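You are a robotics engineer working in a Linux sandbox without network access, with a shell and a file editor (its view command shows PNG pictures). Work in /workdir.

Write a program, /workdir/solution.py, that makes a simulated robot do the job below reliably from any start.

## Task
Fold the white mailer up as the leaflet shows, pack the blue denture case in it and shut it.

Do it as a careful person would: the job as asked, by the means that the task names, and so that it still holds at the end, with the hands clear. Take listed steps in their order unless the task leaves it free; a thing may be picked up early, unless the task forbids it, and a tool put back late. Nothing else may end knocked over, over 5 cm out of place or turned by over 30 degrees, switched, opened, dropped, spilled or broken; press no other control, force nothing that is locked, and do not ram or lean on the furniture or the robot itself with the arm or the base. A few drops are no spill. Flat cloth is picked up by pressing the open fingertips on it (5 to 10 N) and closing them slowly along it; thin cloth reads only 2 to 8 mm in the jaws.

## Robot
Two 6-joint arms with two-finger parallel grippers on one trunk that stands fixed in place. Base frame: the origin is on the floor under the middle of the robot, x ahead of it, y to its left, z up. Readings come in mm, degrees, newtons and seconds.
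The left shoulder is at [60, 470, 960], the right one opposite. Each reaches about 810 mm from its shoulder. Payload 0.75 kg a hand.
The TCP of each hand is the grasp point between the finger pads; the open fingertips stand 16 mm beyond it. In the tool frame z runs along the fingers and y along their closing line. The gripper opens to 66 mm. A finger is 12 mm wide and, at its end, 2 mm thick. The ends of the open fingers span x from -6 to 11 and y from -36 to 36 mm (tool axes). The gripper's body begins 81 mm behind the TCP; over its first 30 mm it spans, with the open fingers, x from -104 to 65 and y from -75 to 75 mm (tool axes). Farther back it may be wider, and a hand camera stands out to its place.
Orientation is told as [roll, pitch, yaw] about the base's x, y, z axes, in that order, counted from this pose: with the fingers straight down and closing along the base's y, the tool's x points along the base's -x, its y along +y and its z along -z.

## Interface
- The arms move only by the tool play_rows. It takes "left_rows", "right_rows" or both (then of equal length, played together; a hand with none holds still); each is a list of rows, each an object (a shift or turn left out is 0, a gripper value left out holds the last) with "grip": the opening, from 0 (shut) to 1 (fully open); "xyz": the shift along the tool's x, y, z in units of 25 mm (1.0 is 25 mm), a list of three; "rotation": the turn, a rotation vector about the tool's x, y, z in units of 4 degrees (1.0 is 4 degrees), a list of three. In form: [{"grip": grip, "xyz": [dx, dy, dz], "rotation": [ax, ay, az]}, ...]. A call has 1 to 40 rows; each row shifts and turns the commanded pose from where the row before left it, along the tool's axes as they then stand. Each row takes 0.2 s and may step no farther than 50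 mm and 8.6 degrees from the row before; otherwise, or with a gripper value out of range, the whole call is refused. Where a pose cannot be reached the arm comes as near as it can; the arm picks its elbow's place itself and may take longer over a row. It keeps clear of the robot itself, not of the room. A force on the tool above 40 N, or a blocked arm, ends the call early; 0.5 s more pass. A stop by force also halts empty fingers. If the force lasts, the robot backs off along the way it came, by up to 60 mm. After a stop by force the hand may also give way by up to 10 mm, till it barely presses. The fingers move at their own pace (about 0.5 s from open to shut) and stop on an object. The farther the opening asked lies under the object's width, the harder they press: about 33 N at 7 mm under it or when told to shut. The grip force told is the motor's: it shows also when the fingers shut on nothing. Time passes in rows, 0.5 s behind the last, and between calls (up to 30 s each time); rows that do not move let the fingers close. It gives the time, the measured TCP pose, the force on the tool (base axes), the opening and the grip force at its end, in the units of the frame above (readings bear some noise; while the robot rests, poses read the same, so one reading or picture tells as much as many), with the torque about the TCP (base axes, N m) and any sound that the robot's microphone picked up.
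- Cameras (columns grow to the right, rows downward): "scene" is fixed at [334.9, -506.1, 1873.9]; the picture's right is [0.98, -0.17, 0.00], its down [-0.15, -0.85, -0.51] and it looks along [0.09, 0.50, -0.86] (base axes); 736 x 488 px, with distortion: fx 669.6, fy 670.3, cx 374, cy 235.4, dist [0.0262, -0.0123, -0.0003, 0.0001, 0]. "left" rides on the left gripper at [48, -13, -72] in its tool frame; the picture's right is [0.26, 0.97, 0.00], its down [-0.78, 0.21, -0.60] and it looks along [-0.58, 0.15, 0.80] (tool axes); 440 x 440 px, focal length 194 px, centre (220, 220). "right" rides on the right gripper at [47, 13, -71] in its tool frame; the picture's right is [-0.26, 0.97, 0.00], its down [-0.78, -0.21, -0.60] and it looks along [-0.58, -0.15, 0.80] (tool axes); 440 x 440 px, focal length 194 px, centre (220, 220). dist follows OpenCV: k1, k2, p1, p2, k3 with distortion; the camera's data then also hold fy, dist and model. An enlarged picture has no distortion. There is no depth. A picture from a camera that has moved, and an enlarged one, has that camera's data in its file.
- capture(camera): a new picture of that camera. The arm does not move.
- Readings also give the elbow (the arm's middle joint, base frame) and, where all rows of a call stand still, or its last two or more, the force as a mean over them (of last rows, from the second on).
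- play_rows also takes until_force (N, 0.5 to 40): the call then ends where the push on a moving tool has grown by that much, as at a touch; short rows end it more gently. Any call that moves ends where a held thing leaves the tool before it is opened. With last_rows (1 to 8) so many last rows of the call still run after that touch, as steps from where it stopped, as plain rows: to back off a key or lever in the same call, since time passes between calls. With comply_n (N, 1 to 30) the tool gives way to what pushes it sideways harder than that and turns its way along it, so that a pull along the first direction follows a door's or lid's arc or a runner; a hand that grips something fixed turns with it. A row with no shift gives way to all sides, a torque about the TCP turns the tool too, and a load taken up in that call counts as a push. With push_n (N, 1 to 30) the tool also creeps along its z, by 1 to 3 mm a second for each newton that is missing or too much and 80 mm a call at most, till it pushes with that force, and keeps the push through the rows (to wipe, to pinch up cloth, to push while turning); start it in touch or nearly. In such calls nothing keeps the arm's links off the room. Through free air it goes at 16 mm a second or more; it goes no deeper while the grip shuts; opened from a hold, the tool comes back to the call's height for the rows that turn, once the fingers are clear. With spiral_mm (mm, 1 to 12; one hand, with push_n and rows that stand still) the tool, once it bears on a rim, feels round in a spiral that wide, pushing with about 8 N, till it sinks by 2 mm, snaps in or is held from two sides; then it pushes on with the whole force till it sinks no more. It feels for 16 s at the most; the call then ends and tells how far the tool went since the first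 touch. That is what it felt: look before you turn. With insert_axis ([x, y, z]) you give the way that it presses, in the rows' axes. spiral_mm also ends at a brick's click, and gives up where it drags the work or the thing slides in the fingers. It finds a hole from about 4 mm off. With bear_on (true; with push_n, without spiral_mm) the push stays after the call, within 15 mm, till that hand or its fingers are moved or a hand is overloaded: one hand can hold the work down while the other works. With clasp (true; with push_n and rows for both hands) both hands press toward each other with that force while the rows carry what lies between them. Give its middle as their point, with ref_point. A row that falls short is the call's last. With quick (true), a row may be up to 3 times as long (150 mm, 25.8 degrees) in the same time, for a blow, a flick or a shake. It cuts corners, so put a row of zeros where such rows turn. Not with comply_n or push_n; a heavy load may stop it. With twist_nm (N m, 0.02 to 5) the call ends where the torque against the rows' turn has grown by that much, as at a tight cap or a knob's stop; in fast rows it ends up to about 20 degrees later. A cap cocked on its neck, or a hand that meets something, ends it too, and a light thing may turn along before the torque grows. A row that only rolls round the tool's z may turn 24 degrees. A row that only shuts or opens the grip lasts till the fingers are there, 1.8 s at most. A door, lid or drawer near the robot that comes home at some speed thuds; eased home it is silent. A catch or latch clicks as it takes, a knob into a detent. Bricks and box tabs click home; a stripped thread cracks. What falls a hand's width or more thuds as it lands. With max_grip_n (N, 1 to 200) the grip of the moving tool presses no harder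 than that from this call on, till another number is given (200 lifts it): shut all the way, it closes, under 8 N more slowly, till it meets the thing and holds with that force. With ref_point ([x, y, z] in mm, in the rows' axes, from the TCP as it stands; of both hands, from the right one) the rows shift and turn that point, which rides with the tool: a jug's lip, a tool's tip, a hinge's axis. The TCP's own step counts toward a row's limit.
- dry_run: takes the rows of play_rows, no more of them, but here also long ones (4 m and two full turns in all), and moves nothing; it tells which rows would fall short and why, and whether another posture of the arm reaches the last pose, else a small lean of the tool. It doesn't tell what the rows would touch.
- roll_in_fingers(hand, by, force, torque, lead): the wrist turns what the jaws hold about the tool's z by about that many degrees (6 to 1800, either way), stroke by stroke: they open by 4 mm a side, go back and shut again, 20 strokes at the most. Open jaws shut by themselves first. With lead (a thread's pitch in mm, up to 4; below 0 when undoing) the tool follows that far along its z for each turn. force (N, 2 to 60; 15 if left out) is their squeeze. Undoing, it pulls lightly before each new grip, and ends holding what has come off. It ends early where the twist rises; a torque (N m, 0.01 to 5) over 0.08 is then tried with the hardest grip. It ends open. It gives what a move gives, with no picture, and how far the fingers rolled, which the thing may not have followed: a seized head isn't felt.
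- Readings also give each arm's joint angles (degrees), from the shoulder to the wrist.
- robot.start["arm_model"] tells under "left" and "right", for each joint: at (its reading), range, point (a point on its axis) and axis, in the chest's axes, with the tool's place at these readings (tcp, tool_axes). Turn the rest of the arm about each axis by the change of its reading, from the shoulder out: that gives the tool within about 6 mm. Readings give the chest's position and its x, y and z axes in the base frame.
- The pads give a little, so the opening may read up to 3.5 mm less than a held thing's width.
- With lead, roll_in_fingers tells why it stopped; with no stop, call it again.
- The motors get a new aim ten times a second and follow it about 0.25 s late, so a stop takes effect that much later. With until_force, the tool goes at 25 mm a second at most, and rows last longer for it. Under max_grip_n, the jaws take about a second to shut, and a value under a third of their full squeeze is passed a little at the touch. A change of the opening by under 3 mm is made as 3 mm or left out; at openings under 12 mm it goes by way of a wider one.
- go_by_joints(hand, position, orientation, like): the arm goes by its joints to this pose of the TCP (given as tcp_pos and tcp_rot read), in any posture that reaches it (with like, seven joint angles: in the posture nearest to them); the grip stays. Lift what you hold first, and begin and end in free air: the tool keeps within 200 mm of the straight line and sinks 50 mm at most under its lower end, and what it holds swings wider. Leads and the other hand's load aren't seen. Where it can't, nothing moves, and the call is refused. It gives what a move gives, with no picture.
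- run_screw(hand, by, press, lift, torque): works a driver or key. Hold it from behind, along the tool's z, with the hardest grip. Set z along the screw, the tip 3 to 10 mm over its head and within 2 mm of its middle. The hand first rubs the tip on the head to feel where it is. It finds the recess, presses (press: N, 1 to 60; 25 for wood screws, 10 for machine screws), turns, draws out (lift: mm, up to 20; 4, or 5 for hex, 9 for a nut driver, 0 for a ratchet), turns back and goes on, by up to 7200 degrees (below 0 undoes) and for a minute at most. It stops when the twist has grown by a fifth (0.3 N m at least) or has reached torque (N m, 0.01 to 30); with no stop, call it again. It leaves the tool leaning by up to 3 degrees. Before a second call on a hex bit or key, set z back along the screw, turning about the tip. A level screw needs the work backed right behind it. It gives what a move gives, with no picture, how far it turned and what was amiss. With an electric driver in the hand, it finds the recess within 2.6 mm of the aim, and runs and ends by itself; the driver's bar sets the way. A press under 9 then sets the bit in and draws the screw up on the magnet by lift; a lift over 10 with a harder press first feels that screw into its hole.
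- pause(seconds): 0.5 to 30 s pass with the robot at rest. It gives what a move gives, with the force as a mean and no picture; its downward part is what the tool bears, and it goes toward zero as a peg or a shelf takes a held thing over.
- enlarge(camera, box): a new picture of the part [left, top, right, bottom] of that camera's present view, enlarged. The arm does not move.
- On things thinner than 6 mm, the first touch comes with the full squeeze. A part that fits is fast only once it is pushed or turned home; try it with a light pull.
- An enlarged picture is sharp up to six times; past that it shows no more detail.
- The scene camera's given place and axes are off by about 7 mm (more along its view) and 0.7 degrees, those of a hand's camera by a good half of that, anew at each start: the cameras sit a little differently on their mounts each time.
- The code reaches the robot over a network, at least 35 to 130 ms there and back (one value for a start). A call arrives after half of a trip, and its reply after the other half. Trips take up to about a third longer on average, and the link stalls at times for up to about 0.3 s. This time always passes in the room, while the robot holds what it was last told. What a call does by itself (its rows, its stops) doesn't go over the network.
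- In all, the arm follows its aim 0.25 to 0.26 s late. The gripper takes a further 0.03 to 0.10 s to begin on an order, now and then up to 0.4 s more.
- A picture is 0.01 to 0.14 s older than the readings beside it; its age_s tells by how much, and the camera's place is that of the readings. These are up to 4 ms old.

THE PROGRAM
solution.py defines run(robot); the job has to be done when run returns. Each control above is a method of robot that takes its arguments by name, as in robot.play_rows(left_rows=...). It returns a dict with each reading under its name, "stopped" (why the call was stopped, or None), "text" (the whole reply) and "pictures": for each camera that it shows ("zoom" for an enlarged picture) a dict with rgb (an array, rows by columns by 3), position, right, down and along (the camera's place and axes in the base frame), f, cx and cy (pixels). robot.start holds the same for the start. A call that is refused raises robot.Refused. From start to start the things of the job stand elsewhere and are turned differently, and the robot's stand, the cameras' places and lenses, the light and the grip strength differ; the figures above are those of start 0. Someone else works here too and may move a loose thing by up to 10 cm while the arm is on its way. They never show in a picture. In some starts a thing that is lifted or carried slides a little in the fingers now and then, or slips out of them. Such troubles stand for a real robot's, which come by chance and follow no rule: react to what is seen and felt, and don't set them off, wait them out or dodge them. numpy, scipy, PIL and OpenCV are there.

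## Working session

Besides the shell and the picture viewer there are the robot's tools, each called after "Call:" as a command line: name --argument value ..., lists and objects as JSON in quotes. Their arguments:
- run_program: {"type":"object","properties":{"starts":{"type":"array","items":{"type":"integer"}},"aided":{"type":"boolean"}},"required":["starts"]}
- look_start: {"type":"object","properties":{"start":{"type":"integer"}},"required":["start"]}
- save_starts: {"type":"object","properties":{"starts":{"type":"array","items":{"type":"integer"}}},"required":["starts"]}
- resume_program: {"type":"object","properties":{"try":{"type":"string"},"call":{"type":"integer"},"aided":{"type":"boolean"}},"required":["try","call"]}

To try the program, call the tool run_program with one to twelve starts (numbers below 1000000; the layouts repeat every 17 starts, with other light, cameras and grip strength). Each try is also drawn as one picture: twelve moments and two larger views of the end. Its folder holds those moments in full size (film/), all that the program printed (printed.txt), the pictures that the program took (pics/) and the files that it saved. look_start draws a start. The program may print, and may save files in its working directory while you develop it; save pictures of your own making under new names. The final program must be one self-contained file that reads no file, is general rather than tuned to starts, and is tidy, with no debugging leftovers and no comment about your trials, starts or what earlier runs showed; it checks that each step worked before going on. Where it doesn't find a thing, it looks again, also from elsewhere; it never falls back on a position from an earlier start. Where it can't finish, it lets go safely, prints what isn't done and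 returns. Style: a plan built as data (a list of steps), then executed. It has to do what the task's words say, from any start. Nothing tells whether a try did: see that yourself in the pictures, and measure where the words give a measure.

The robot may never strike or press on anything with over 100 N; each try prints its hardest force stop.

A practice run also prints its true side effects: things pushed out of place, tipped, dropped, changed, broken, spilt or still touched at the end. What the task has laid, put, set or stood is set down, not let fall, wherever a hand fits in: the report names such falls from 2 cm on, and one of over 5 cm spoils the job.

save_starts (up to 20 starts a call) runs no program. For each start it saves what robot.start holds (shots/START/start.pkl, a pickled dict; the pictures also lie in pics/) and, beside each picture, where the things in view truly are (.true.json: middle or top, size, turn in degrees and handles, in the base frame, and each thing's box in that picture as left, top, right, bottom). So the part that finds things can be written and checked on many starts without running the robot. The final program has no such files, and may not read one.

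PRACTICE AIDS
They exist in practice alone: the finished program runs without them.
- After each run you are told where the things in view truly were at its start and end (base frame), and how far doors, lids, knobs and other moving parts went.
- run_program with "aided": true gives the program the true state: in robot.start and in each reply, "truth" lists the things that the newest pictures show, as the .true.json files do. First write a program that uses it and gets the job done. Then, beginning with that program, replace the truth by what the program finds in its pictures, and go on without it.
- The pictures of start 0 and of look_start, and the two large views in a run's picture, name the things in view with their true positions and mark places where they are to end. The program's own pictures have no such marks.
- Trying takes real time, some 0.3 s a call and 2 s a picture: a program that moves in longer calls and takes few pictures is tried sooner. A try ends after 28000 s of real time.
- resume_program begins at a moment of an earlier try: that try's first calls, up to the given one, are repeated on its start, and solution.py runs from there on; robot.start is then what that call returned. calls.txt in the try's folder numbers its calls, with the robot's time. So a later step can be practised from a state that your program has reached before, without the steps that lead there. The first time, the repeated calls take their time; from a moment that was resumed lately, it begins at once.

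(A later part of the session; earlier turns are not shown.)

```bash
cd /workdir && cat src/h_steps.py
```

```text
# ---------------------------------------------------------------- sliding things into place

def dragging(tools, force):
    """Way points that press down and lean against the friction of what is slid along."""
    return [Way(b, force * (0.3 * unit(b[:3, 3] - a[:3, 3] + 1e-6) - UP), pace=99.0) for a, b in zip(tools, tools[1:])]


def slide_blank(bench, goal):
    """One stroke of both hands toward a goal."""
    start = bench.box
    end, hands = bench.room.blank_stroke(start, bench.room.blank_route(start, goal)[1])
    poses = between(start, end, int(max(1, np.max(np.divide(gap(start, end), (10, 3))))))
    tools = {hand: [touching(place(at, (*spot, CARD)), axes) for at in poses] for hand, (spot, axes) in hands.items()}
    for hand in HANDS:
        bench.press(hand, tools[hand][0], 6)
    bench.rig.follow_together({hand: dragging(tools[hand], 6) for hand in HANDS}, 3, 3)
    bench.box = end
    for hand in HANDS:
        bench.unpress(hand)


def confirm_case(bench, hand):
    case = bench.case
    if not bench.see_case(hand):
        bench.case = None
        raise Failure("the case is not where it was")
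    turned = wrap(2 * (bearing(bench.case[:, 0]) - bearing(case[:, 0]))) / 2
    bench.case = level(*bench.case[:3, 3], bearing(case[:, 0]) + turned)
    if gap(case, bench.case)[0] > 8 or abs(turned) > 12:
        raise Failure("the case has been moved")


def slide_case(bench, goal, tall=None):
    start = bench.case
    _, (first, *_), hand = bench.room.case_stroke(start, goal, tall)
    bench.press(hand, first, 8, 38.0, lambda: confirm_case(bench, hand))
    poses = between(start, goal, int(max(2, np.max(np.divide(gap(start, goal), (8, 4))))))
    bench.rig.follow(hand, dragging([at @ inverse(start) @ first for at in poses], 8), 3)
    bench.unpress(hand)
    bench.case = None


def clear_case(bench):
    slide_case(bench, bench.room.case_parking(bench.case, bench.box))


# ---------------------------------------------------------------- the front and back walls

def fold_front(bench):
    """The wall overhangs the bench's edge: one finger comes up under it and bends it well past upright."""
    bench.press("left", bench.resting((-26, 14, CARD), (-40, 34, 0)), 20)
    spot, low, high = (35, -90), (128, 53, 100), (127, 53, 104)
    ways = bench.arc("front", spot, ["front"], [Key((0,), low, 36), Key((15,), low, 36, 3), Key((140,), high, 36, 4)], -1)
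    bench.approach("right", ways[0].tool, [(30, -40, 90), (20, -35, -3), (0, 0, -6)], 36, fingertip(-1, 36))
    bench.rig.follow("right", ways, 3, 4)
    bench.wait(14)
    bench.rig.move("right", *bench.arc("front", spot, ["front"], [Key((140,), high, 36), Key((78,), high, 36)], -1))
    bench.angles["front"] = 82
    bench.withdraw("right", [(5, -20, 8), (20, -30, 80)])
    bench.unpress("left")


def raise_back(bench):
    """The blank is tipped by its front wall, so that a finger gets under the lid and lifts it."""
    bench.grip("right", bench.on_front_wall(24, bench.angles["front"], -5, 1))
    bench.look()
    spot, low, high = (-56, 152), (-24, 60, -92), (-42, 60, -30)
    ways = bench.arc("lid", spot, ["back"], [Key((7,), low, 60), Key((15,), low, 60, 0.5), Key((86,), high, 60, 1.5)], 1)
    under, out = bench.at((*spot, 5), attitude(*low), fingertip(1, 60)), -turn_z(low[0])[:, 0]
    stops = [bench.shifted(under, offset) for offset in (100 * out + (0, 0, 70), 75 * out + (0, 0, 3))]
    tips = [bench.tipped((-1, 0, 0), np.array([0.0, 251.0, 0.0]), degrees) for degrees in (0, 5, 10, 15)]
    bench.carry("right", tips[1:], 0.6)
    bench.travel("left", stops[0], 60, fingertip(1, 60))
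    bench.busy.add("left")
    bench.rig.move("left", Way(stops[1]))
    bench.rig.settle("left")
    bench.rig.move("left", Way(under, pace=12.0))
    bench.carry("right", tips[2::-1], 0.6)
    bench.ungrip("right", rest=False)
    bench.press("right", bench.resting((45, -2, CARD), (120, 23, 120)), 20)
    bench.rig.follow("left", ways, 3, 4)
    bench.wait(10)
    bench.rig.move("left", *bench.arc("lid", spot, ["back"], [Key((86,), high, 60), Key((40,), part_way(low, high, 0.4), 60)], 1))
    bench.angles["back"] = 47
    away = bench.backward(bench.rig.arms["left"].aimed)
    bench.withdraw("left", [75 * away, 90 * away + (0, 0, 40)])
    bench.unpress("right")


def fold_back(bench):
    bench.press("right", bench.resting((165, 20, CARD), (128, 38, 0)), 22)
    spot, low, high = (-48, 158), (-41, 67, -14), (-43, 45, -18)
    first = min(bench.angles["back"] - 3, 55)
    ways = bench.arc("lid", spot, ["back"], [Key((first,), low), Key((60,), low, 0, 1.5), Key((145,), high, 0, 2)])
    away = bench.backward(ways[0].tool)
    bench.approach("left", ways[0].tool, [110 * away + (-20, 0, 60), 90 * away + (0, 8, -6), (0, 8, -6)], 0)
    bench.rig.follow("left", ways, 3, 4)
    bench.wait(14)
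    bench.rig.move("left", *bench.arc("lid", spot, ["back"], [Key((145,), high), Key((76,), part_way(low, high, 0.2))]))
    bench.angles["back"] = 84
    bench.withdraw("left", [(-20, 15, 0), (-110, 30, 70)])
    bench.unpress("right")


def hold_front(bench, hand):
    side = SIDE[hand]
    bench.grip(hand, bench.on_front_wall(30 * side, bench.angles["front"], -15 * side, side))


def carry_to_work(bench):
    hold_front(bench, "right")
    bench.look()
    work = bench.room.work
    bench.carry("right", [raised(at, 1.5) for at in between(bench.box, work, 5)] + [work])
    bench.ungrip("right")


# ---------------------------------------------------------------- the ears and the side walls

EARS = {  # the spot pushed, three attitudes on the way, and the offsets for coming and for going
    "back": ((111, 76), ((195, 45, 28), (180, 50, 40), (172, 56, 55)), ((60, 15, 90), (30, 8, 15), (0, 4, 0)), (70, -10, 90)),
    "front": ((109, -80), ((172, 40, 180), (180, 40, 180), (186, 40, 180)), ((30, -15, 70), (0, -4, 0)), (40, -10, 70)),
}


def fold_ear(bench, hand, wall):
    ear = f"{hand} {wall} ear"
    spot, attitudes, coming, going = EARS[wall]
    spot, (a, b, c) = sided(spot, hand), (sided_attitude(angles, hand) for angles in attitudes)
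    ways = bench.arc(ear, spot, [ear], [Key((-4,), a), Key((12,), a, 0, 1), Key((85,), b, 0, 1.5), Key((152,), c, 0, 2)])
    bench.approach(hand, ways[0].tool, [sided(offset, hand) for offset in coming], 0)
    bench.rig.follow(hand, ways, 2, 4)
    bench.wait(8)
    bench.rig.move(hand, *bench.arc(ear, spot, [ear], [Key((152,), c), Key((85,), b), Key((76,), b)]))
    bench.angles[ear] = 86
    bench.withdraw(hand, [sided((20, 0, 15), hand), sided(going, hand)])


def fold_ears(bench, hand):
    hold_front(bench, OTHER[hand])
    bench.bear(OTHER[hand], 10)
    for wall in EARS:
        if not ear_in(bench, hand, wall):
            bench.look(["front", "back"])
            fold_ear(bench, hand, wall)
    bench.ungrip(OTHER[hand])


def ear_in(bench, hand, wall):
    return bench.angles[f"{hand} {wall} ear"] > 72


def nudge_back(bench, hand):
    """The back wall has crept outward; pushed upright again, it brings its ears down to the floor."""
    angles = sided_attitude((220, 50, 60), hand)
    ways = bench.arc(hand + " wing", sided((92, 142), hand), ["back"], [Key((58,), angles), Key((93,), angles, 0, 0.5)])
    bench.approach(hand, ways[0].tool, [sided((60, -10, 50), hand), sided((30, 0, 15), hand), (0, 0, 0)], 0)
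    bench.rig.move(hand, *ways)
    bench.angles["back"] = 83
    bench.withdraw(hand, [(0, 20, 0), sided((50, 15, 20), hand)], rest=False)


def side_creases(hand):
    return [f"{hand} {part}" for part in ("outer", "top", "inner")]


def rolling_ways(bench, hand):
    """One finger raises the side wall and rolls it over the ears, while the other opens to straddle it."""
    a, b, c, d, e, f = (sided_attitude(angles, hand) for angles in (
        (182, 46, 13), (187, 36, -59), (147, 24, -118), (137, 22, -138), (121, 18, -149), (100, 15, -170)))
    keys = [Key((17, 6, 6), a, 0, 0.3), Key((88, 10, 8), b, 0, 0.7), Key((90, 20, 12), part_way(b, c, 0.4), 0, 1.2),
            Key((90, 55, 12), c, 66, 1.2), Key((90, 88, 12), d, 66, 1.5), Key((90, 88, 45), e, 62, 1.5)]
    creases, finger = side_creases(hand), -SIDE[hand]
    return bench.arc(creases[2], sided((171, -5), hand), creases, keys, finger) + [
        bench.touch(creases[2], sided((171 + 11 * t, -5), hand), dict(zip(creases, (90, 87, 45 + 33 * t))),
                    Key((), part_way(e, f, t), 62 - 26 * t, 1.5), finger) for t in (0.25, 0.5, 0.75, 1.0)]


def fold_side(bench, hand):
    side, holder, rig = SIDE[hand], OTHER[hand], bench.rig
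    bench.grip(holder, bench.on_front_wall(-40 * side, bench.angles["front"], 21 * side, -side, 35))
    bench.angles["front"] = 89
    rig.move(holder, Way(bench.on_front_wall(-40 * side, 89, 21 * side, -side, 35)))
    if bench.angles[holder + " inner"] < 70:
        bench.bear(holder, 10)
        nudge_back(bench, hand)
        bench.bear(holder, 0)
    first = rolling_ways(bench, hand)[0].tool
    stops = [bench.shifted(first, sided(offset, hand)) for offset in ((60, 5, 50), (45, 5, -2), (-3, 0, -2))]
    tips = [bench.tipped((-0.7, -side, 0), sided((-FLOOR_X, FLOOR_Y, 0), hand), degrees) for degrees in (0, 5, 10, 16)]
    bench.carry(holder, tips[1:])
    bench.travel(hand, stops[0], 0, fingertip(-side, 0))
    bench.busy.add(hand)
    rig.move(hand, Way(stops[1]), Way(stops[2], pace=15.0))
    rig.settle(hand)
    bench.carry(holder, tips[2::-1])
    bench.bear(holder, 15)
    bench.angles.update(zip(side_creases(hand), (15, 3, 3)))
    bench.look()
    rig.follow(hand, rolling_ways(bench, hand), 3, 3)
    tool = inverse(bench.box) @ rig.arms[hand].aimed
    pinch = bench.at((74.5 * side, *place(tool, TIP)[1:]), tool[:3, :3])
    low = raised(pinch, -5)
    bench.angles.update(dict.fromkeys(side_creases(hand), 90))
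    rig.move(hand, Way(pinch, opening=0), *[Way(pinch)] * 3)
    rig.move(hand, *[Way(pinch)] * 3, max_grip_n=18)
    rig.move(hand, Way(pinch, -24 * UP), Way(low, -24 * UP, pace=2.0), Way(low, -24 * UP))
    rig.move(hand, Way(low), Way(low, opening=30), Way(low), Way(low), max_grip_n=200)
    bench.withdraw(hand, [80 * bench.backward(low)], rest=False)
    press_top(bench, hand)
    leave_top(bench, hand)
    bench.ungrip(holder)


def press_top(bench, hand):
    """Lay the shut fingers across a side wall's top and press its tab home."""
    side, axes = SIDE[hand], attitude(*sided_attitude((172, 50, 0), hand))
    edges = (finger_edges(0, 0, np.arange(0, 40, 0.5)) - TIP) @ axes.T + (62 * side, -16, 0)
    top = bench.at((62 * side, -16, 56.3 - edges[np.abs(side * edges[:, 0] - 75) < 5, 2].min()), axes)
    bench.approach(hand, top, [sided((20, 0, 50), hand), (0, 0, 8)], 0)
    bench.rig.lean(hand, top, 17 * bench.box[:3, :3] @ (-0.2 * side, 0, -1))


def leave_top(bench, hand):
    bench.withdraw(hand, [(0, 0, 0), (0, 0, 10), sided((30, 0, 50), hand)])


# ---------------------------------------------------------------- the tuck, the case and the wings

def on_tuck(bench, lid, tuck):
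    frame, sway = bench.frame("tuck", lid=lid, tuck=tuck), np.radians(60)
    axes = aim(frame[:3, :3] @ (-np.sin(sway), -np.cos(sway), 0), -frame[:3, 2])
    return Way(bench.at(place(frame, (42, TUCK_Y + 23, CARD / 2)), axes), pace=12.0)


def fold_tuck(bench):
    press_top(bench, "right")
    leave_top(bench, "right")
    bench.look()
    press_top(bench, "left")
    bench.look(["back", "lid", "tuck"])
    start = bench.angles["lid"], bench.angles["tuck"]
    bench.grip("right", on_tuck(bench, *start).tool, 40, 30)
    bench.rig.follow("right", [on_tuck(bench, *part_way(start, (-29, 120), t)) for t in np.linspace(0, 1, 15)], 3, 4)
    bench.wait(8)
    bench.rig.move("right", *(on_tuck(bench, *part_way((-29, 120), (-14, 68), t)) for t in np.linspace(0, 1, 7)))
    bench.angles.update(lid=-13, tuck=66)
    bench.ungrip("right", 30, 60)
    leave_top(bench, "left")


CASE_GRIP = pose(attitude(90, 25, 180), (0, 0, 13) - attitude(90, 25, 180) @ TIP)
INTO_BOX = ((110, -90, 95), (0, -70, 85), (0, -18, 55), (0, -5, 30))


def case_grip(bench, case, tall):
    """The right hand's pose for taking the case just as it is to set it down; None if it cannot."""
    over = bench.shifted(bench.box @ level(0, 3, CARD, 0) @ CASE_GRIP, INTO_BOX[0])
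    options = []
    for flip in (0, 180):
        pick = slid(case, (0, 0, flip)) @ CASE_GRIP
        low, high, end = (easy_posture("right", tool) for tool in (pick, raised(pick, 100), over))
        if low is not None and high is not None and end is not None and np.abs(low - high).max() < 60:
            postures = [low, *np.linspace(high, end, 9)]
            least = min(min(room("right", q, bench.room.height + 20), hand_gap(forward("right", q), tall) - 12) for q in postures)
            options += [(0.1 * abs(high[5] - end[5]) - 5 * min(least, 12), pick)] * bool(least > 2)
    return min(options, key=lambda o: o[0])[1] if options else None


def fetch_case(bench):
    """Slide the case to the nearest place from which it can be packed."""
    room_, tall = bench.room, box_points(bench.box, bench.angles)
    free = np.minimum(room_.free, clearance(room_.chart, blank_cover(room_.chart, [bench.box], ["floor", "back"])))
    places = sorted(((effort + 6 * room_.crowding(free, [bench.case, at], CASE_RING, 10), at)
                     for at, spare, effort in room_.case_places(bench.case, free)
                     if spare > 15 and np.linalg.norm((at[:3, 3] - SHOULDER["right"])[:2]) < 665), key=lambda p: p[0])
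    for _, at in places:
        if (all(case_grip(bench, slid(at, error), tall) is not None
                for error in ((0, 0, 0), (6, 6, 6), (-6, -6, -6), (6, -6, 6), (-6, 6, -6)))
                and room_.case_stroke(bench.case, at, tall)[0] > 2):
            return slide_case(bench, at, tall)
    raise Failure("the case cannot be brought within reach")


def pack_case(bench):
    rig, case = bench.rig, bench.case
    pick = case_grip(bench, case, box_points(bench.box, bench.angles))
    if pick is None:
        return fetch_case(bench)
    bench.travel("right", raised(pick, 100), 66)
    confirm_case(bench, "right")
    pick = bench.case @ inverse(case) @ pick
    bench.busy.add("right")
    rig.move("right", Way(raised(pick, 30)))
    rig.settle("right")
    rig.move("right", Way(pick, pace=10.0))
    rig.move("right", Way(pick, opening=0), *[Way(pick)] * 5, max_grip_n=15)
    bench.case = None
    if abs(rig.arms["right"].width - CASE_WIDTH) > 6:
        raise Failure("the case is not in the fingers")
    rig.move("right", Way(raised(pick, 100)))
    bench.travel("right", bench.shifted(bench.box @ level(0, 3, CARD, 0) @ CASE_GRIP, INTO_BOX[0]))
    bench.look()
    put = bench.box @ level(0, 3, CARD, 0) @ CASE_GRIP
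    rig.move("right", *(Way(bench.shifted(put, offset)) for offset in INTO_BOX[1:]))
    rig.settle("right")
    rig.move("right", Way(raised(put, 1), pace=8.0), Way(put))
    rig.move("right", Way(put, opening=66), Way(put), Way(put), max_grip_n=200)
    bench.withdraw("right", [(0, -12, 45), (0, -60, 70)])


def hold_case(bench, hand, heading=102, opening=24, force=20):
    top = bench.resting(sided((4, -6, CARD + CASE_HEIGHT), hand), sided_attitude((heading, 27, 180), hand), opening)
    bench.approach(hand, top, [sided((50, -70, 65), hand), sided((10, -25, 50), hand), (0, 0, 8)], opening)
    bench.rig.lean(hand, top, -force * UP)


def leave_case(bench, hand):
    bench.withdraw(hand, [(0, 0, 0), (0, 0, 10), sided((10, -25, 45), hand), sided((50, -70, 60), hand)])


def turn_case(bench):
    """Two fingertips twist the case round in the box, so that it lies along it, clear of the tuck."""
    case = inverse(bench.box) @ bench.case
    turned = (90 - bearing(case[:, 0])) % 180
    goal = level(0, 3.5, CARD, bearing(case[:, 0]) + turned)
    first = bench.resting(case[:3, 3] + CASE_HEIGHT * UP, (85 - turned / 2, 24, 180), 54)
    bench.approach("left", first, [(-50, -70, 65), (-10, -25, 50), (0, 0, 8)], 54)
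    bench.rig.lean("left", first, -10 * UP)
    tools = [bench.box @ at @ inverse(bench.case) @ first for at in between(case, goal, 15)]
    bench.rig.follow("left", [Way(tool, -10 * UP) for tool in tools], 3)
    leave_case(bench, "left")
    bench.case = None


def fold_wing(bench, hand):
    hold_case(bench, OTHER[hand])
    bench.look(["lid"])
    wing, spot = hand + " wing", sided((102, 152), hand)
    a, b, c = (sided_attitude(angles, hand) for angles in ((185, 50, 47), (172, 50, 21), (163, 52, 35)))
    keys = [Key((-6, bench.angles["lid"]), a), Key((15, 0), a, 0, 1.5), Key((50, 2), part_way(a, b, 0.5), 0, 2),
            Key((90, -4), b, 0, 2), Key((146, -18), c, 0, 1.5)]
    ways = bench.arc(wing, spot, [wing, "lid"], keys)
    bench.approach(hand, ways[0].tool, [sided((70, 10, 40), hand), sided((40, 8, 15), hand), (0, 5, 0)], 0)
    bench.rig.follow(hand, ways)
    bench.wait(8)
    bench.rig.move(hand, *bench.arc(wing, spot, [wing, "lid"], [Key((146, -18), c), Key((90, -14), b), Key((76, -14), b)]))
    bench.angles.update({wing: 86, "lid": -14})
    bench.withdraw(hand, [sided((20, 0, 15), hand), sided((70, -10, 50), hand)])
    leave_case(bench, OTHER[hand])


# ---------------------------------------------------------------- shutting the lid

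def cupping(lean):
    """The left hand's attitude over the lid: swayed to the left, and leaning toward the back."""
    axes = turn((1, 0, 0), lean) @ attitude(0, 20, 0)
    heading, tilt = bearing(axes[:, 2]), np.degrees(np.arccos(-axes[2, 2]))
    return heading, tilt, bearing((attitude(heading, tilt, 0).T @ axes)[:, 0])


def cup(bench, x, key):
    """The front fingertip lies on the tuck and the rear one just off the lid; gives the way point and the lean."""
    (lid, tuck), (radius, clear) = key.angles, key.attitude
    frame = bench.frame("lid", lid=lid)
    front = place(bench.frame("tuck", lid=lid, tuck=tuck), (x, TUCK_Y + radius, 0))
    across = -clear - place(inverse(frame), front)[2]
    chord = across * frame[:3, 2] - np.sqrt(max(key.opening ** 2 - across ** 2, 0)) * frame[:3, 1]
    lean = max(4, np.degrees(np.arctan2(chord[2], chord[1]))) if lid > 5 else 5
    tool = bench.at(front + (0, 0, 2), attitude(*cupping(lean)), fingertip(-1, key.opening))
    return Way(tool, -key.force * bench.box[:3, :3] @ frame[:3, 1], 12.0, key.opening), lean


def hold_side(bench):
    axes = attitude(180, 37, 180)
    ends = (finger_edges(0, 30, np.zeros(1)) - TIP) @ axes.T
    top = bench.at((80, -22, 55) - ends[ends[:, 2] < ends[:, 2].min() + 0.01].mean(0), axes)
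    bench.approach("right", top, [(50, -10, 40), (0, 0, 8)], 30)
    bench.rig.lean("right", top, bench.box[:3, :3] @ (-4, 0, -15))


def shut_lid(bench):
    """The open fingers cup the tuck and lead it in behind the front wall; then one presses the lid down."""
    hold_side(bench)
    bench.look(["lid", "tuck"])
    rig, x, lid, tuck = bench.rig, -12, bench.angles["lid"], bench.angles["tuck"]
    keys = [Key((lid, tuck - 8), (30, 5), 36), Key((0, tuck + 10), (30, 5), 36, 1)] + [
        Key(angles, spots, 36, 2) for angles, spots in (((12, 110), (30, 5)), ((30, 117), (30, 4)), ((45, 119), (30, 2)),
                                                        ((62, 118), (29, 1)), ((69, 112), (25, 0)), ((77, 100), (17, -1)))]
    ways, leans = zip(*(cup(bench, x, key) for key in between_keys(keys)))
    bench.approach("left", ways[0].tool, [(0, -30, 30), (0, 0, 5)], 36, fingertip(-1, 36))
    rig.follow("left", ways)
    spot = x, place(inverse(bench.box @ bench.frame("lid", lid=77)) @ ways[-1].tool, fingertip(1, 36))[1]
    rig.arms["left"].point = fingertip(1, 66)
    keys = [Key((angle,), cupping(leans[-1] - less), opening, 2)
            for angle, less, opening in ((78, 0, 36), (78, 3, 46), (78, 6, 56), (79, 8, 66))] + [Key((91,), cupping(6), 66, 4)]
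    ways = [bench.touch("lid", spot, {"lid": key.angles[0]}, key, 1) for key in between_keys(keys, 4)]
    rig.follow("left", ways, 2, 8)
    for force in (10, 18):
        rig.move("left", *[Way(ways[-1].tool, -force * UP)] * 3)
    bench.angles.update({"lid": 90, "tuck": 90, "left wing": 90, "right wing": 90})
    bench.withdraw("left", [(0, 0, 0), (0, 0, 8), (0, 0, 38), (0, -30, 118)])
    bench.withdraw("right", [(0, 0, 0), (3, 0, 10), (50, -10, 40)])
```

```bash
cd /workdir && cat src/d_eye.py src/e_cal.py
```

```text
# ---------------------------------------------------------------- pictures

def nudge_of(six):
    return pose(from_rotation_vector(six[3:]), six[:3])


def sample(image, pixels):
    pixels = np.clip(pixels, -9, 9999).astype(np.float32)
    flat = pixels.reshape(len(pixels), -1, 2)
    out = cv2.remap(image, flat[..., 0], flat[..., 1], cv2.INTER_LINEAR, borderMode=cv2.BORDER_REPLICATE)
    return out.reshape(pixels.shape[:-1] + image.shape[2:])


class View:
    """A picture, with its camera's lens and place."""

    def __init__(self, picture):
        self.rgb = picture["rgb"].astype(np.float32)
        self.grey = cv2.GaussianBlur(self.rgb.mean(2), (0, 0), 0.7)
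        self.size = np.array(self.grey.shape[::-1])
        u, _, v = np.linalg.svd(np.stack([picture[axis] for axis in ("right", "down", "along")], 1))
        self.told = self.frame = pose(u @ v, picture["position"])
        self.focal = np.array([picture["f"], picture.get("fy", picture["f"])])
        self.centre = np.array([picture["cx"], picture["cy"]]) - 0.5
        self.bulge = picture.get("dist", (0.0, 0.0))[:2]

    def pixels(self, points, frame=None):
        seen = place(inverse(self.frame if frame is None else frame), points)
        ray = seen[..., :2] / np.maximum(seen[..., 2:], 1e-3)
        r2 = np.minimum((ray ** 2).sum(-1, keepdims=True), 1.0)
        return self.centre + self.focal * ray * (1 + self.bulge[0] * r2 + self.bulge[1] * r2 ** 2)

    def on_plane(self, pixels, height):
        ray = (np.asarray(pixels, float) - self.centre) / self.focal
        ray = ray / (1 + self.bulge[0] * (ray ** 2).sum(-1, keepdims=True))
        ray = np.concatenate([ray, np.ones_like(ray[..., :1])], -1) @ self.frame[:3, :3].T
        return self.frame[:3, 3] + ray * (height - self.frame[2, 3]) / ray[..., 2:]

    def shows(self, pixels, margin=3):
        return ((pixels > margin) & (pixels < self.size - 1 - margin)).all(-1)

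    def unhidden(self, pixels):
        """False for the part of a hand's picture that its own fingers may fill."""
        on_hand = self.size[0] == self.size[1]
        return (pixels[..., 1] < self.centre[1] - 50 + np.abs(pixels[..., 0] - self.centre[0])) | (not on_hand)


class Chart:
    """A picture laid out on the bench's plane: rows run along x, columns along y."""

    def __init__(self, view, height, step):
        self.origin, self.step = np.array([100.0, -520.0]), step
        self.cells = np.stack(np.meshgrid(np.arange(100.0, 860.0, step), np.arange(-520.0, 600.0, step),
                                          indexing="ij"), -1)
        self.points = np.concatenate([self.cells, np.full_like(self.cells[..., :1], height)], -1)
        pixels = view.pixels(self.points)
        self.seen = view.shows(pixels) & view.unhidden(pixels)
        blur = 0.4 * step * view.focal[0] / (1.3 * (view.frame[2, 3] - height))
        self.rgb = sample(cv2.GaussianBlur(view.rgb, (0, 0), blur), pixels)
        self.light = np.log(self.rgb.mean(2) + 6)
        self.slope = np.stack(np.gradient(self.light), -1) * self.seen[..., None]

    def indices(self, points):
        return np.rint((np.asarray(points)[..., 1::-1] - self.origin[::-1]) / self.step).astype(np.int32)

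    def at(self, image, points):
        return sample(image, (np.asarray(points)[..., 1::-1] - self.origin[::-1]) / self.step)


# ---------------------------------------------------------------- the flat blank

RIM = np.c_[OUTLINE[1], np.full(len(OUTLINE[1]), CARD)][OUTLINE[3]]
RIM_OUT = np.c_[OUTLINE[2], np.zeros(len(OUTLINE[2]))][OUTLINE[3]]


def search_blank(view, height):
    """The flat blank's rough pose anywhere on the bench, and how much of its outline is seen there."""
    chart = Chart(view, height + CARD, 4.0)
    slope = chart.slope / (np.linalg.norm(chart.slope, axis=2, keepdims=True) + 0.03)
    reach, best = 68, (-1.0, None)
    for yaw in range(-180, 180, 2):
        cells = np.rint(RIM @ turn_z(yaw).T / chart.step).astype(int) + reach
        score = 0.0
        for axis in range(2):
            kernel = np.zeros((2 * reach + 1,) * 2, np.float32)
            np.add.at(kernel, (cells[:, 0], cells[:, 1]), -(RIM_OUT @ turn_z(yaw).T)[:, axis] / len(RIM))
            score = score + cv2.filter2D(slope[..., axis].copy(), -1, kernel, borderType=cv2.BORDER_CONSTANT)
        if score.max() > best[0]:
            cell = np.unravel_index(score.argmax(), score.shape)
            best = (score.max(), pose(turn_z(yaw), (*chart.cells[cell], height)))
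    return best[::-1]


def edge_normals(view, points, along, outward):
    pixels = view.pixels(points)
    tangent = view.pixels(points + 0.5 * along) - pixels
    normals = tangent[:, ::-1] * (1, -1) / (np.linalg.norm(tangent, axis=1, keepdims=True) + 1e-9)
    side = ((view.pixels(points + 0.5 * outward) - pixels) * normals).sum(1, keepdims=True)
    return pixels, normals * np.where(side < 0, -1, 1)


def nearest_peak(strength, offsets, clear, reach):
    """For each row of edge strengths the offset and the height of the nearest clear peak."""
    rows = np.arange(len(strength))
    k = ((np.minimum(strength, clear) + 0.1 * strength) * np.exp(-0.5 * (offsets / reach) ** 2))[:, 1:-1].argmax(1) + 1
    for _ in range(3):
        climb = (strength[rows, k + 1] > strength[rows, k]).astype(int) - (strength[rows, k - 1] > strength[rows, k])
        k = np.clip(k + climb, 1, len(offsets) - 2)
    a, b, c = (strength[rows, k + d] for d in (-1, 0, 1))
    return offsets[k] + (offsets[1] - offsets[0]) * np.clip(0.5 * (a - c) / (a - 2 * b + c - 1e-6), -1, 1), b


def fit_lines(misses, start, spread, found, noise):
    """Robust least squares with a prior about zero; gives the parameters and the last misses."""
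    x = start
    base = misses(x)
    slopes = np.stack([(misses(x + 0.01 * step) - base) / 0.01 for step in np.diag(spread)], 1)
    for _ in range(4):
        weight = found / (1 + (base / noise) ** 2) ** 2 / (4 * noise) ** 2
        normal = slopes.T @ (slopes * weight[:, None]) + np.eye(len(x))
        step = np.linalg.solve(normal, -slopes.T @ (weight * base) - x / spread)
        x, base = x + step * spread, base + slopes @ step
    return x, base


def fit_blank(view, blank_at, spread, reaches):
    """Fits the parameters of the flat blank's pose to its bright outline; gives them, the number of
    outline points that agree and the number in view."""
    x, spread = np.zeros(len(spread)), np.asarray(spread, float)
    for reach in reaches:
        blank = blank_at(x)
        outward = RIM_OUT @ blank[:3, :3].T
        pixels, normals = edge_normals(view, place(blank, RIM), np.cross(blank[:3, 2], outward), outward)
        offsets = np.arange(-reach - 1, reach + 5.01, 0.5)
        grey = sample(view.grey, pixels[:, None] + offsets[:, None] * normals[:, None])
        shown = view.shows(pixels)
        if shown.sum() < 30:
            return x, 0, 1
        white = np.percentile(grey[shown], 85)
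        free = (grey[:, :-10] > 0.5 * white) & (grey[:, 10:] > 0.22 * white)
        shift, height = nearest_peak((grey[:, :-10] - grey[:, 2:-8]) * free / white, offsets[1:-9], 0.1, reach)
        found, goal = shown & (height > 0.03), (pixels * normals).sum(1) + shift
        x, misses = fit_lines(lambda p: (view.pixels(place(blank_at(p), RIM)) * normals).sum(1) - goal,
                              x, spread, found, max(0.5, reach / 4))
    return x, int((found & (np.abs(misses) < 1.0)).sum()), int((shown & free.any(1)).sum())


# ---------------------------------------------------------------- the bench and the case

def blank_cover(chart, poses, panels=PANELS):
    """The chart's cells under the flat blank's panels, at any of some poses."""
    covered = np.zeros(chart.seen.shape, np.uint8)
    for blank in poses:
        for name in panels:
            outline = PANELS[name][3]
            cv2.fillPoly(covered, [chart.indices(place(blank, np.c_[outline, np.zeros(len(outline))]))], 1)
    return covered > 0


def clearance(chart, taken):
    """For each cell the distance in mm to the nearest one that is taken."""
    return chart.step * cv2.distanceTransform((~taken).astype(np.uint8), cv2.DIST_L2, 5)


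def find_bench_edge(views, blank):
    """The bench's plainest edge near the robot, as a frame on it with its y pointing inward.
    Only lines at the bench's height fall together when pictures from many places are laid on its plane."""
    lines, weights = 0.0, 0.5
    for view in views:
        chart = Chart(view, blank[2, 3], 2.0)
        slope = chart.slope[..., 0] + 1j * chart.slope[..., 1]
        weight = chart.seen * (view.focal[0] / np.linalg.norm(chart.points - view.frame[:3, 3], axis=2)) ** 2
        lines, weights = lines + weight * slope ** 2 / (np.abs(slope) ** 2 + 0.0009), weights + weight
    chosen = (chart.cells[..., 0] > PLATE_X + 30) & (clearance(chart, blank_cover(chart, [blank])) > 5) & (weights > 0.8)
    cells, lines, found = chart.cells[chosen], (lines / weights)[chosen], []
    for heading in np.arange(80.0, 280.0, 0.5):
        normal = turn_z(heading)[:2, 0]
        votes = 2.0 * (lines * np.exp(-2j * np.radians(heading))).real.clip(0)
        where = (cells @ normal + 1200.0) / 2.0
        score = sum(np.bincount(where.astype(int) + k, votes * share, 1200)
                    for k, share in enumerate((1 - where % 1, where % 1)))
        score = score - np.maximum(np.roll(score, 4), np.roll(score, -4))
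        far = 2.0 * np.arange(1200) - 1200.0
        score[far < (place(blank, RIM)[:, :2] @ normal).max() - 25] = 0
        found.append((score.max(), heading, far[score.argmax()]))
    score, heading, far = max(found)
    return level(*(far * turn_z(heading)[:2, 0]), blank[2, 3], heading + 90) if score > 90 else None


CASE_WIDTH, CASE_LENGTH, CASE_HEIGHT = 56.0, 80.0, 28.0


def case_hull(corner=14.0):
    ring = np.radians(np.arange(0.0, 360.0, 15.0) + 7.5)
    ring = np.stack([np.cos(ring), np.sin(ring)], 1)
    middles = np.sign(ring) * (CASE_WIDTH / 2 - corner, CASE_LENGTH / 2 - corner)
    return np.vstack([np.c_[middles + (corner - inset) * ring, np.full(len(ring), z)]
                      for inset, z in ((2.5, 0.5), (0.0, 4.0), (0.0, CASE_HEIGHT - 4.0), (3.0, CASE_HEIGHT))])


CASE_HULL = case_hull()


def blueness(rgb):
    rgb = cv2.GaussianBlur(rgb, (0, 0), 0.7)
    return (rgb[..., 2] - rgb[..., 0]) / (rgb.sum(2) / 1.5 + 20)


def blue_patches(view):
    """The outlines of the blue things in a picture, with parts that a label divides joined, largest first."""
    blue = blueness(view.rgb)
    plain = np.median(blue)
    mask = (blue > plain + max(0.16, 0.45 * (np.percentile(blue, 99.9) - plain))).astype(np.uint8)
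    mask = cv2.medianBlur(mask, 3)
    reach = int(np.sqrt(mask.sum()) * 0.5) | 1
    count, labels = cv2.connectedComponents(cv2.dilate(mask, np.ones((reach, reach), np.uint8)))
    patches = [np.argwhere((labels == k) & (mask > 0))[:, ::-1] for k in range(1, count)]
    return sorted((p for p in patches if len(p) > 40), key=len, reverse=True)


def find_case(view, height):
    """The pose of the case standing on a surface at this height, and how far its outline misses, in mm."""
    compass = np.radians(np.arange(0.0, 360.0, 7.5))
    compass = np.stack([np.cos(compass), np.sin(compass)])
    best = (None, np.inf)
    for patch in blue_patches(view)[:3]:
        outline = cv2.convexHull(patch.astype(np.int32))[:, 0]
        extent = (view.on_plane(outline, height + 20)[:, :2] @ compass).max(0)
        middle = view.on_plane(patch.mean(0), height + 22)
        pixel = np.linalg.norm(view.on_plane(patch.mean(0) + (0.7, 0.7), height + 22) - middle)

        def case_at(x):
            return pose(turn_z(x[2]), (middle[0] + x[0], middle[1] + x[1], height))

        def misses(x):
            flat = view.on_plane(view.pixels(place(case_at(x), CASE_HULL)), height + 20)
            return (flat[:, :2] @ compass).max(0) - extent - 0.3 * pixel

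        x = min((np.array([0.0, 0.0, yaw]) for yaw in range(-90, 90, 6)), key=lambda x: np.std(misses(x)))
        for noise in (6.0, 3.0, 1.5, 1.0):
            x, left = fit_lines(misses, x, np.array([50.0, 50.0, 900.0]), np.ones(len(extent)), noise)
        if np.percentile(np.abs(left), 85) < best[1]:
            best = (case_at(x), np.percentile(np.abs(left), 85))
    return best


# ---------------------------------------------------------------- calibrating arms and cameras on the flat blank

BENCH_HEIGHT = 740.0  # a first guess only; the cameras measure it
MIDDLE = np.array([388.0, 52.0])  # where both hands work well
OFFSET_SPREAD = np.array([1.0, 0.6, 0.6, 2.2, 2.0, 2.5])
MOUNT_SPREAD = np.array([3.0, 3.0, 4.0, 0.45, 0.45, 0.45])
SCENE_SPREAD = np.array([6.0, 6.0, 10.0, 0.6, 0.6, 0.6])
SIGHT_NOISE = np.array([0.5, 0.5, 0.5, 0.2, 0.2, 0.2])
MARKS = np.array([(x, y, CARD) for x in (-150.0, 150.0) for y in (-80.0, 200.0)])


def rough_turn(view, blank):
    """The turn of a hand's camera that best lays the blank's outline on the bright edges of its picture."""
    light = cv2.GaussianBlur(np.log(view.grey + 0.3 * np.percentile(view.grey, 95)), (0, 0), 2.5)
    slope = np.stack(np.gradient(light)[::-1], -1)
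    slope = slope / (np.linalg.norm(slope, axis=2, keepdims=True) + 0.01)
    points, outward = place(blank, RIM[::2]), RIM_OUT[::2] @ blank[:3, :3].T
    normals = edge_normals(view, points, np.cross(UP, outward), outward)[1]

    def score(angles):
        pixels = view.pixels(points, view.frame @ pose(from_rotation_vector(angles)))
        return -((sample(slope, pixels) * normals).sum(1) * view.shows(pixels)).sum()

    steps = np.arange(-9.0, 9.1, 1.0)
    return pose(from_rotation_vector(max(((a, b, c) for a in steps for b in steps for c in steps[::3]), key=score)))


@dataclass
class Sight:
    """A hand's picture of the flat blank, and where the blank lay in it, in the camera's frame."""
    hand: str
    reading: np.ndarray
    view: View
    lie: int
    blank: np.ndarray = None


class Eyes:
    """The cameras, with what has been learnt of their true places."""

    def __init__(self, rig):
        self.rig = rig
        start = rig.robot.start["pictures"]
        self.scene = View(start["scene"])
        self.lenses = {hand: View(start[hand]) for hand in HANDS}
        self.told_mounts = {hand: inverse(arm.tool) @ self.lenses[hand].told for hand, arm in rig.arms.items()}
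        self.mounts = dict(self.told_mounts)
        self.lies, self.sights, self.scene_views = [], [], []

    def overview(self):
        view = View(self.rig.robot.capture(camera="scene")["pictures"]["scene"])
        view.frame = self.scene.frame
        return view

    def close_up(self, points, margin=25.0):
        """An enlarged picture of the scene round some points."""
        scale = self.scene.focal[0] / np.linalg.norm(points.mean(0) - self.scene.frame[:3, 3])
        pixels, size = self.scene.pixels(points), self.scene.size
        low, high = pixels.min(0) - margin * scale, pixels.max(0) + margin * scale
        half = size / 2 * np.clip(((high - low) / size).max(), 1 / 6, 1.0)
        middle = np.clip((low + high) / 2, half, size - half)
        box = [int(v) for v in (*np.ceil(middle - half), *np.floor(middle + half))]
        view = View(self.rig.robot.enlarge(camera="scene", box=box)["pictures"]["zoom"])
        view.frame = self.relaid(view)
        return view

    def hand_view(self, hand):
        view = View(self.rig.robot.capture(camera=hand)["pictures"][hand])
        view.frame = self.rig.arms[hand].tool @ self.mounts[hand]
        return view

    def hidden_share(self, hand, q, height):
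        """How much of an arm stands between the scene camera and the middle of the bench."""
        below = self.scene.on_plane(self.scene.pixels(np.vstack(arm_points(hand, q))), height)
        return np.clip(1.5 - np.linalg.norm(below[:, :2] - MIDDLE - (60.0, -20.0), axis=1) / 320.0, 0.0, 1.0).mean()

    def viewpoints(self, hand, blank, count, seed):
        """Postures over the work, as unlike as can be, from which the hand's camera sees much of the blank."""
        chance, lens, height = np.random.default_rng(seed), self.lenses[hand], blank[2, 3]
        middle, rim, found = np.r_[(blank[:2, 3] + MIDDLE) / 2, height], place(blank, RIM[::4]), []
        for _ in range(2500):
            spot = middle + chance.uniform((-80, -100, 95), (60, 80, 135))
            heading = bearing(spot - SHOULDER[hand]) + chance.uniform(-55, 55)
            tool = pose(attitude(heading, chance.uniform(5, 58), chance.uniform(-180, 180)), spot)
            q = easy_posture(hand, tool, 15.0)
            if q is not None and room(hand, q, height + 60) > 14:
                pixels = lens.pixels(rim, tool @ self.mounts[hand])
                found.append(((lens.shows(pixels, 15) & lens.unhidden(pixels)).mean(), q))
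        found = np.array([q for _, q in sorted(found, key=lambda f: -f[0])[:max(40, len(found) // 4)]])
        weights, chosen = np.array([2.0, 1.0, 1.0, 0.8, 1.0, 0.5]), [found[0]]
        while len(chosen) < count:
            apart = np.linalg.norm((found[:, None] - np.array(chosen)) * weights, axis=2).min(1)
            chosen.append(found[apart.argmax()])
        return sorted(chosen, key=lambda q: q[5])

    def measure(self, sight):
        """Finds the blank in a hand's picture, starting from where it is expected."""
        view, lie = sight.view, self.lies[sight.lie]
        view.frame = forward(sight.hand, sight.reading + self.rig.arms[sight.hand].offsets) @ self.mounts[sight.hand]
        view.frame = view.frame @ rough_turn(view, lie)
        x, good, shown = fit_blank(view, lambda p: lie @ nudge_of(p), [20, 20, 20, 6, 6, 6], (12, 8, 5, 4, 3, 2, 2))
        sight.blank = inverse(view.frame) @ lie @ nudge_of(x) if good > max(130, 0.75 * shown) else None

    def adjust(self):
        """Fits joint offsets, camera mounts and the blank's places to all sights; gives the typical miss in mm."""
        sights, first = [s for s in self.sights if s.blank is not None], self.lies
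        spread = np.r_[OFFSET_SPREAD, MOUNT_SPREAD, OFFSET_SPREAD, MOUNT_SPREAD, 20.0, [15.0, 15.0, 2.0] * len(first)]

        def unpack(z):
            x = z * spread
            offsets = dict(zip(HANDS, (x[:6], x[12:18])))
            mounts = {hand: self.told_mounts[hand] @ nudge_of(x[k:k + 6]) for hand, k in zip(HANDS, (6, 18))}
            lift = pose(position=x[24] * UP)
            return offsets, mounts, [lift @ slid(lie, p) for lie, p in zip(first, x[25:].reshape(-1, 3))]

        def misses(z):
            offsets, mounts, lies = unpack(z)
            rows = []
            for s in sights:
                seen = lies[s.lie] @ inverse(s.blank) @ inverse(mounts[s.hand])
                step = inverse(forward(s.hand, s.reading + offsets[s.hand])) @ seen
                rows.append(np.r_[step[:3, 3], rotation_vector(step[:3, :3])])
            return np.array(rows)

        def costs(z):
            scaled = misses(z) / SIGHT_NOISE
            return np.r_[(scaled / (1 + (scaled ** 2).sum(1, keepdims=True) / 25) ** 0.25).ravel(), z]

        z = least_squares(costs, np.zeros(len(spread)), diff_step=1e-4, max_nfev=25).x
        offsets, self.mounts, self.lies = unpack(z)
        for hand, arm in self.rig.arms.items():
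            arm.correct(offsets[hand])
        return np.median(np.linalg.norm(misses(z)[:, :3], axis=1))

    def place_scene(self):
        """Corrects the scene camera's place so that the blank, wherever it was seen, comes to lie where it truly lay."""
        def costs(z):
            frame = self.scene.told @ nudge_of(z * SCENE_SPREAD)
            return np.r_[np.ravel([view.pixels(place(lie, MARKS), frame @ inverse(self.scene.told) @ view.told) - pixels
                                   for (view, pixels), lie in zip(self.scene_views, self.lies)]) / 0.4, z]

        self.scene.frame = self.scene.told @ nudge_of(least_squares(costs, np.zeros(6), diff_step=1e-4).x * SCENE_SPREAD)

    def find_blank(self):
        """Finds the flat blank with the scene camera; gives the number of the place where it lies."""
        height = self.lies[-1][2, 3] if self.lies else BENCH_HEIGHT
        rough = search_blank(self.overview(), height)[0]
        view = self.close_up(place(rough, RIM))
        blank = rough @ level(*fit_blank(view, lambda p: rough @ level(*p), [10, 10, 20, 3], (12, 8, 5, 3, 2))[0])
        x, good, shown = fit_blank(view, lambda p: blank @ nudge_of(p), [5, 5, 5, 1, 1, 1], (3, 2))
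        if good < max(200, 0.5 * shown):
            raise Failure("the flat mailer is not to be seen")
        seen = place(blank @ nudge_of(x), MARKS)
        if not self.lies or np.abs(self.scene_views[-1][0].pixels(seen, self.relaid(self.scene_views[-1][0]))
                                   - self.scene_views[-1][1]).max() > 2.5:
            self.lies = self.lies + [level(*blank[:2, 3], self.lies[0][2, 3] if self.lies else blank[2, 3], bearing(blank[:, 0]))]
            self.scene_views.append((view, view.pixels(seen)))
        return len(self.lies) - 1

    def relaid(self, view):
        """The true frame of a picture of the scene camera."""
        return self.scene.frame @ inverse(self.scene.told) @ view.told
```

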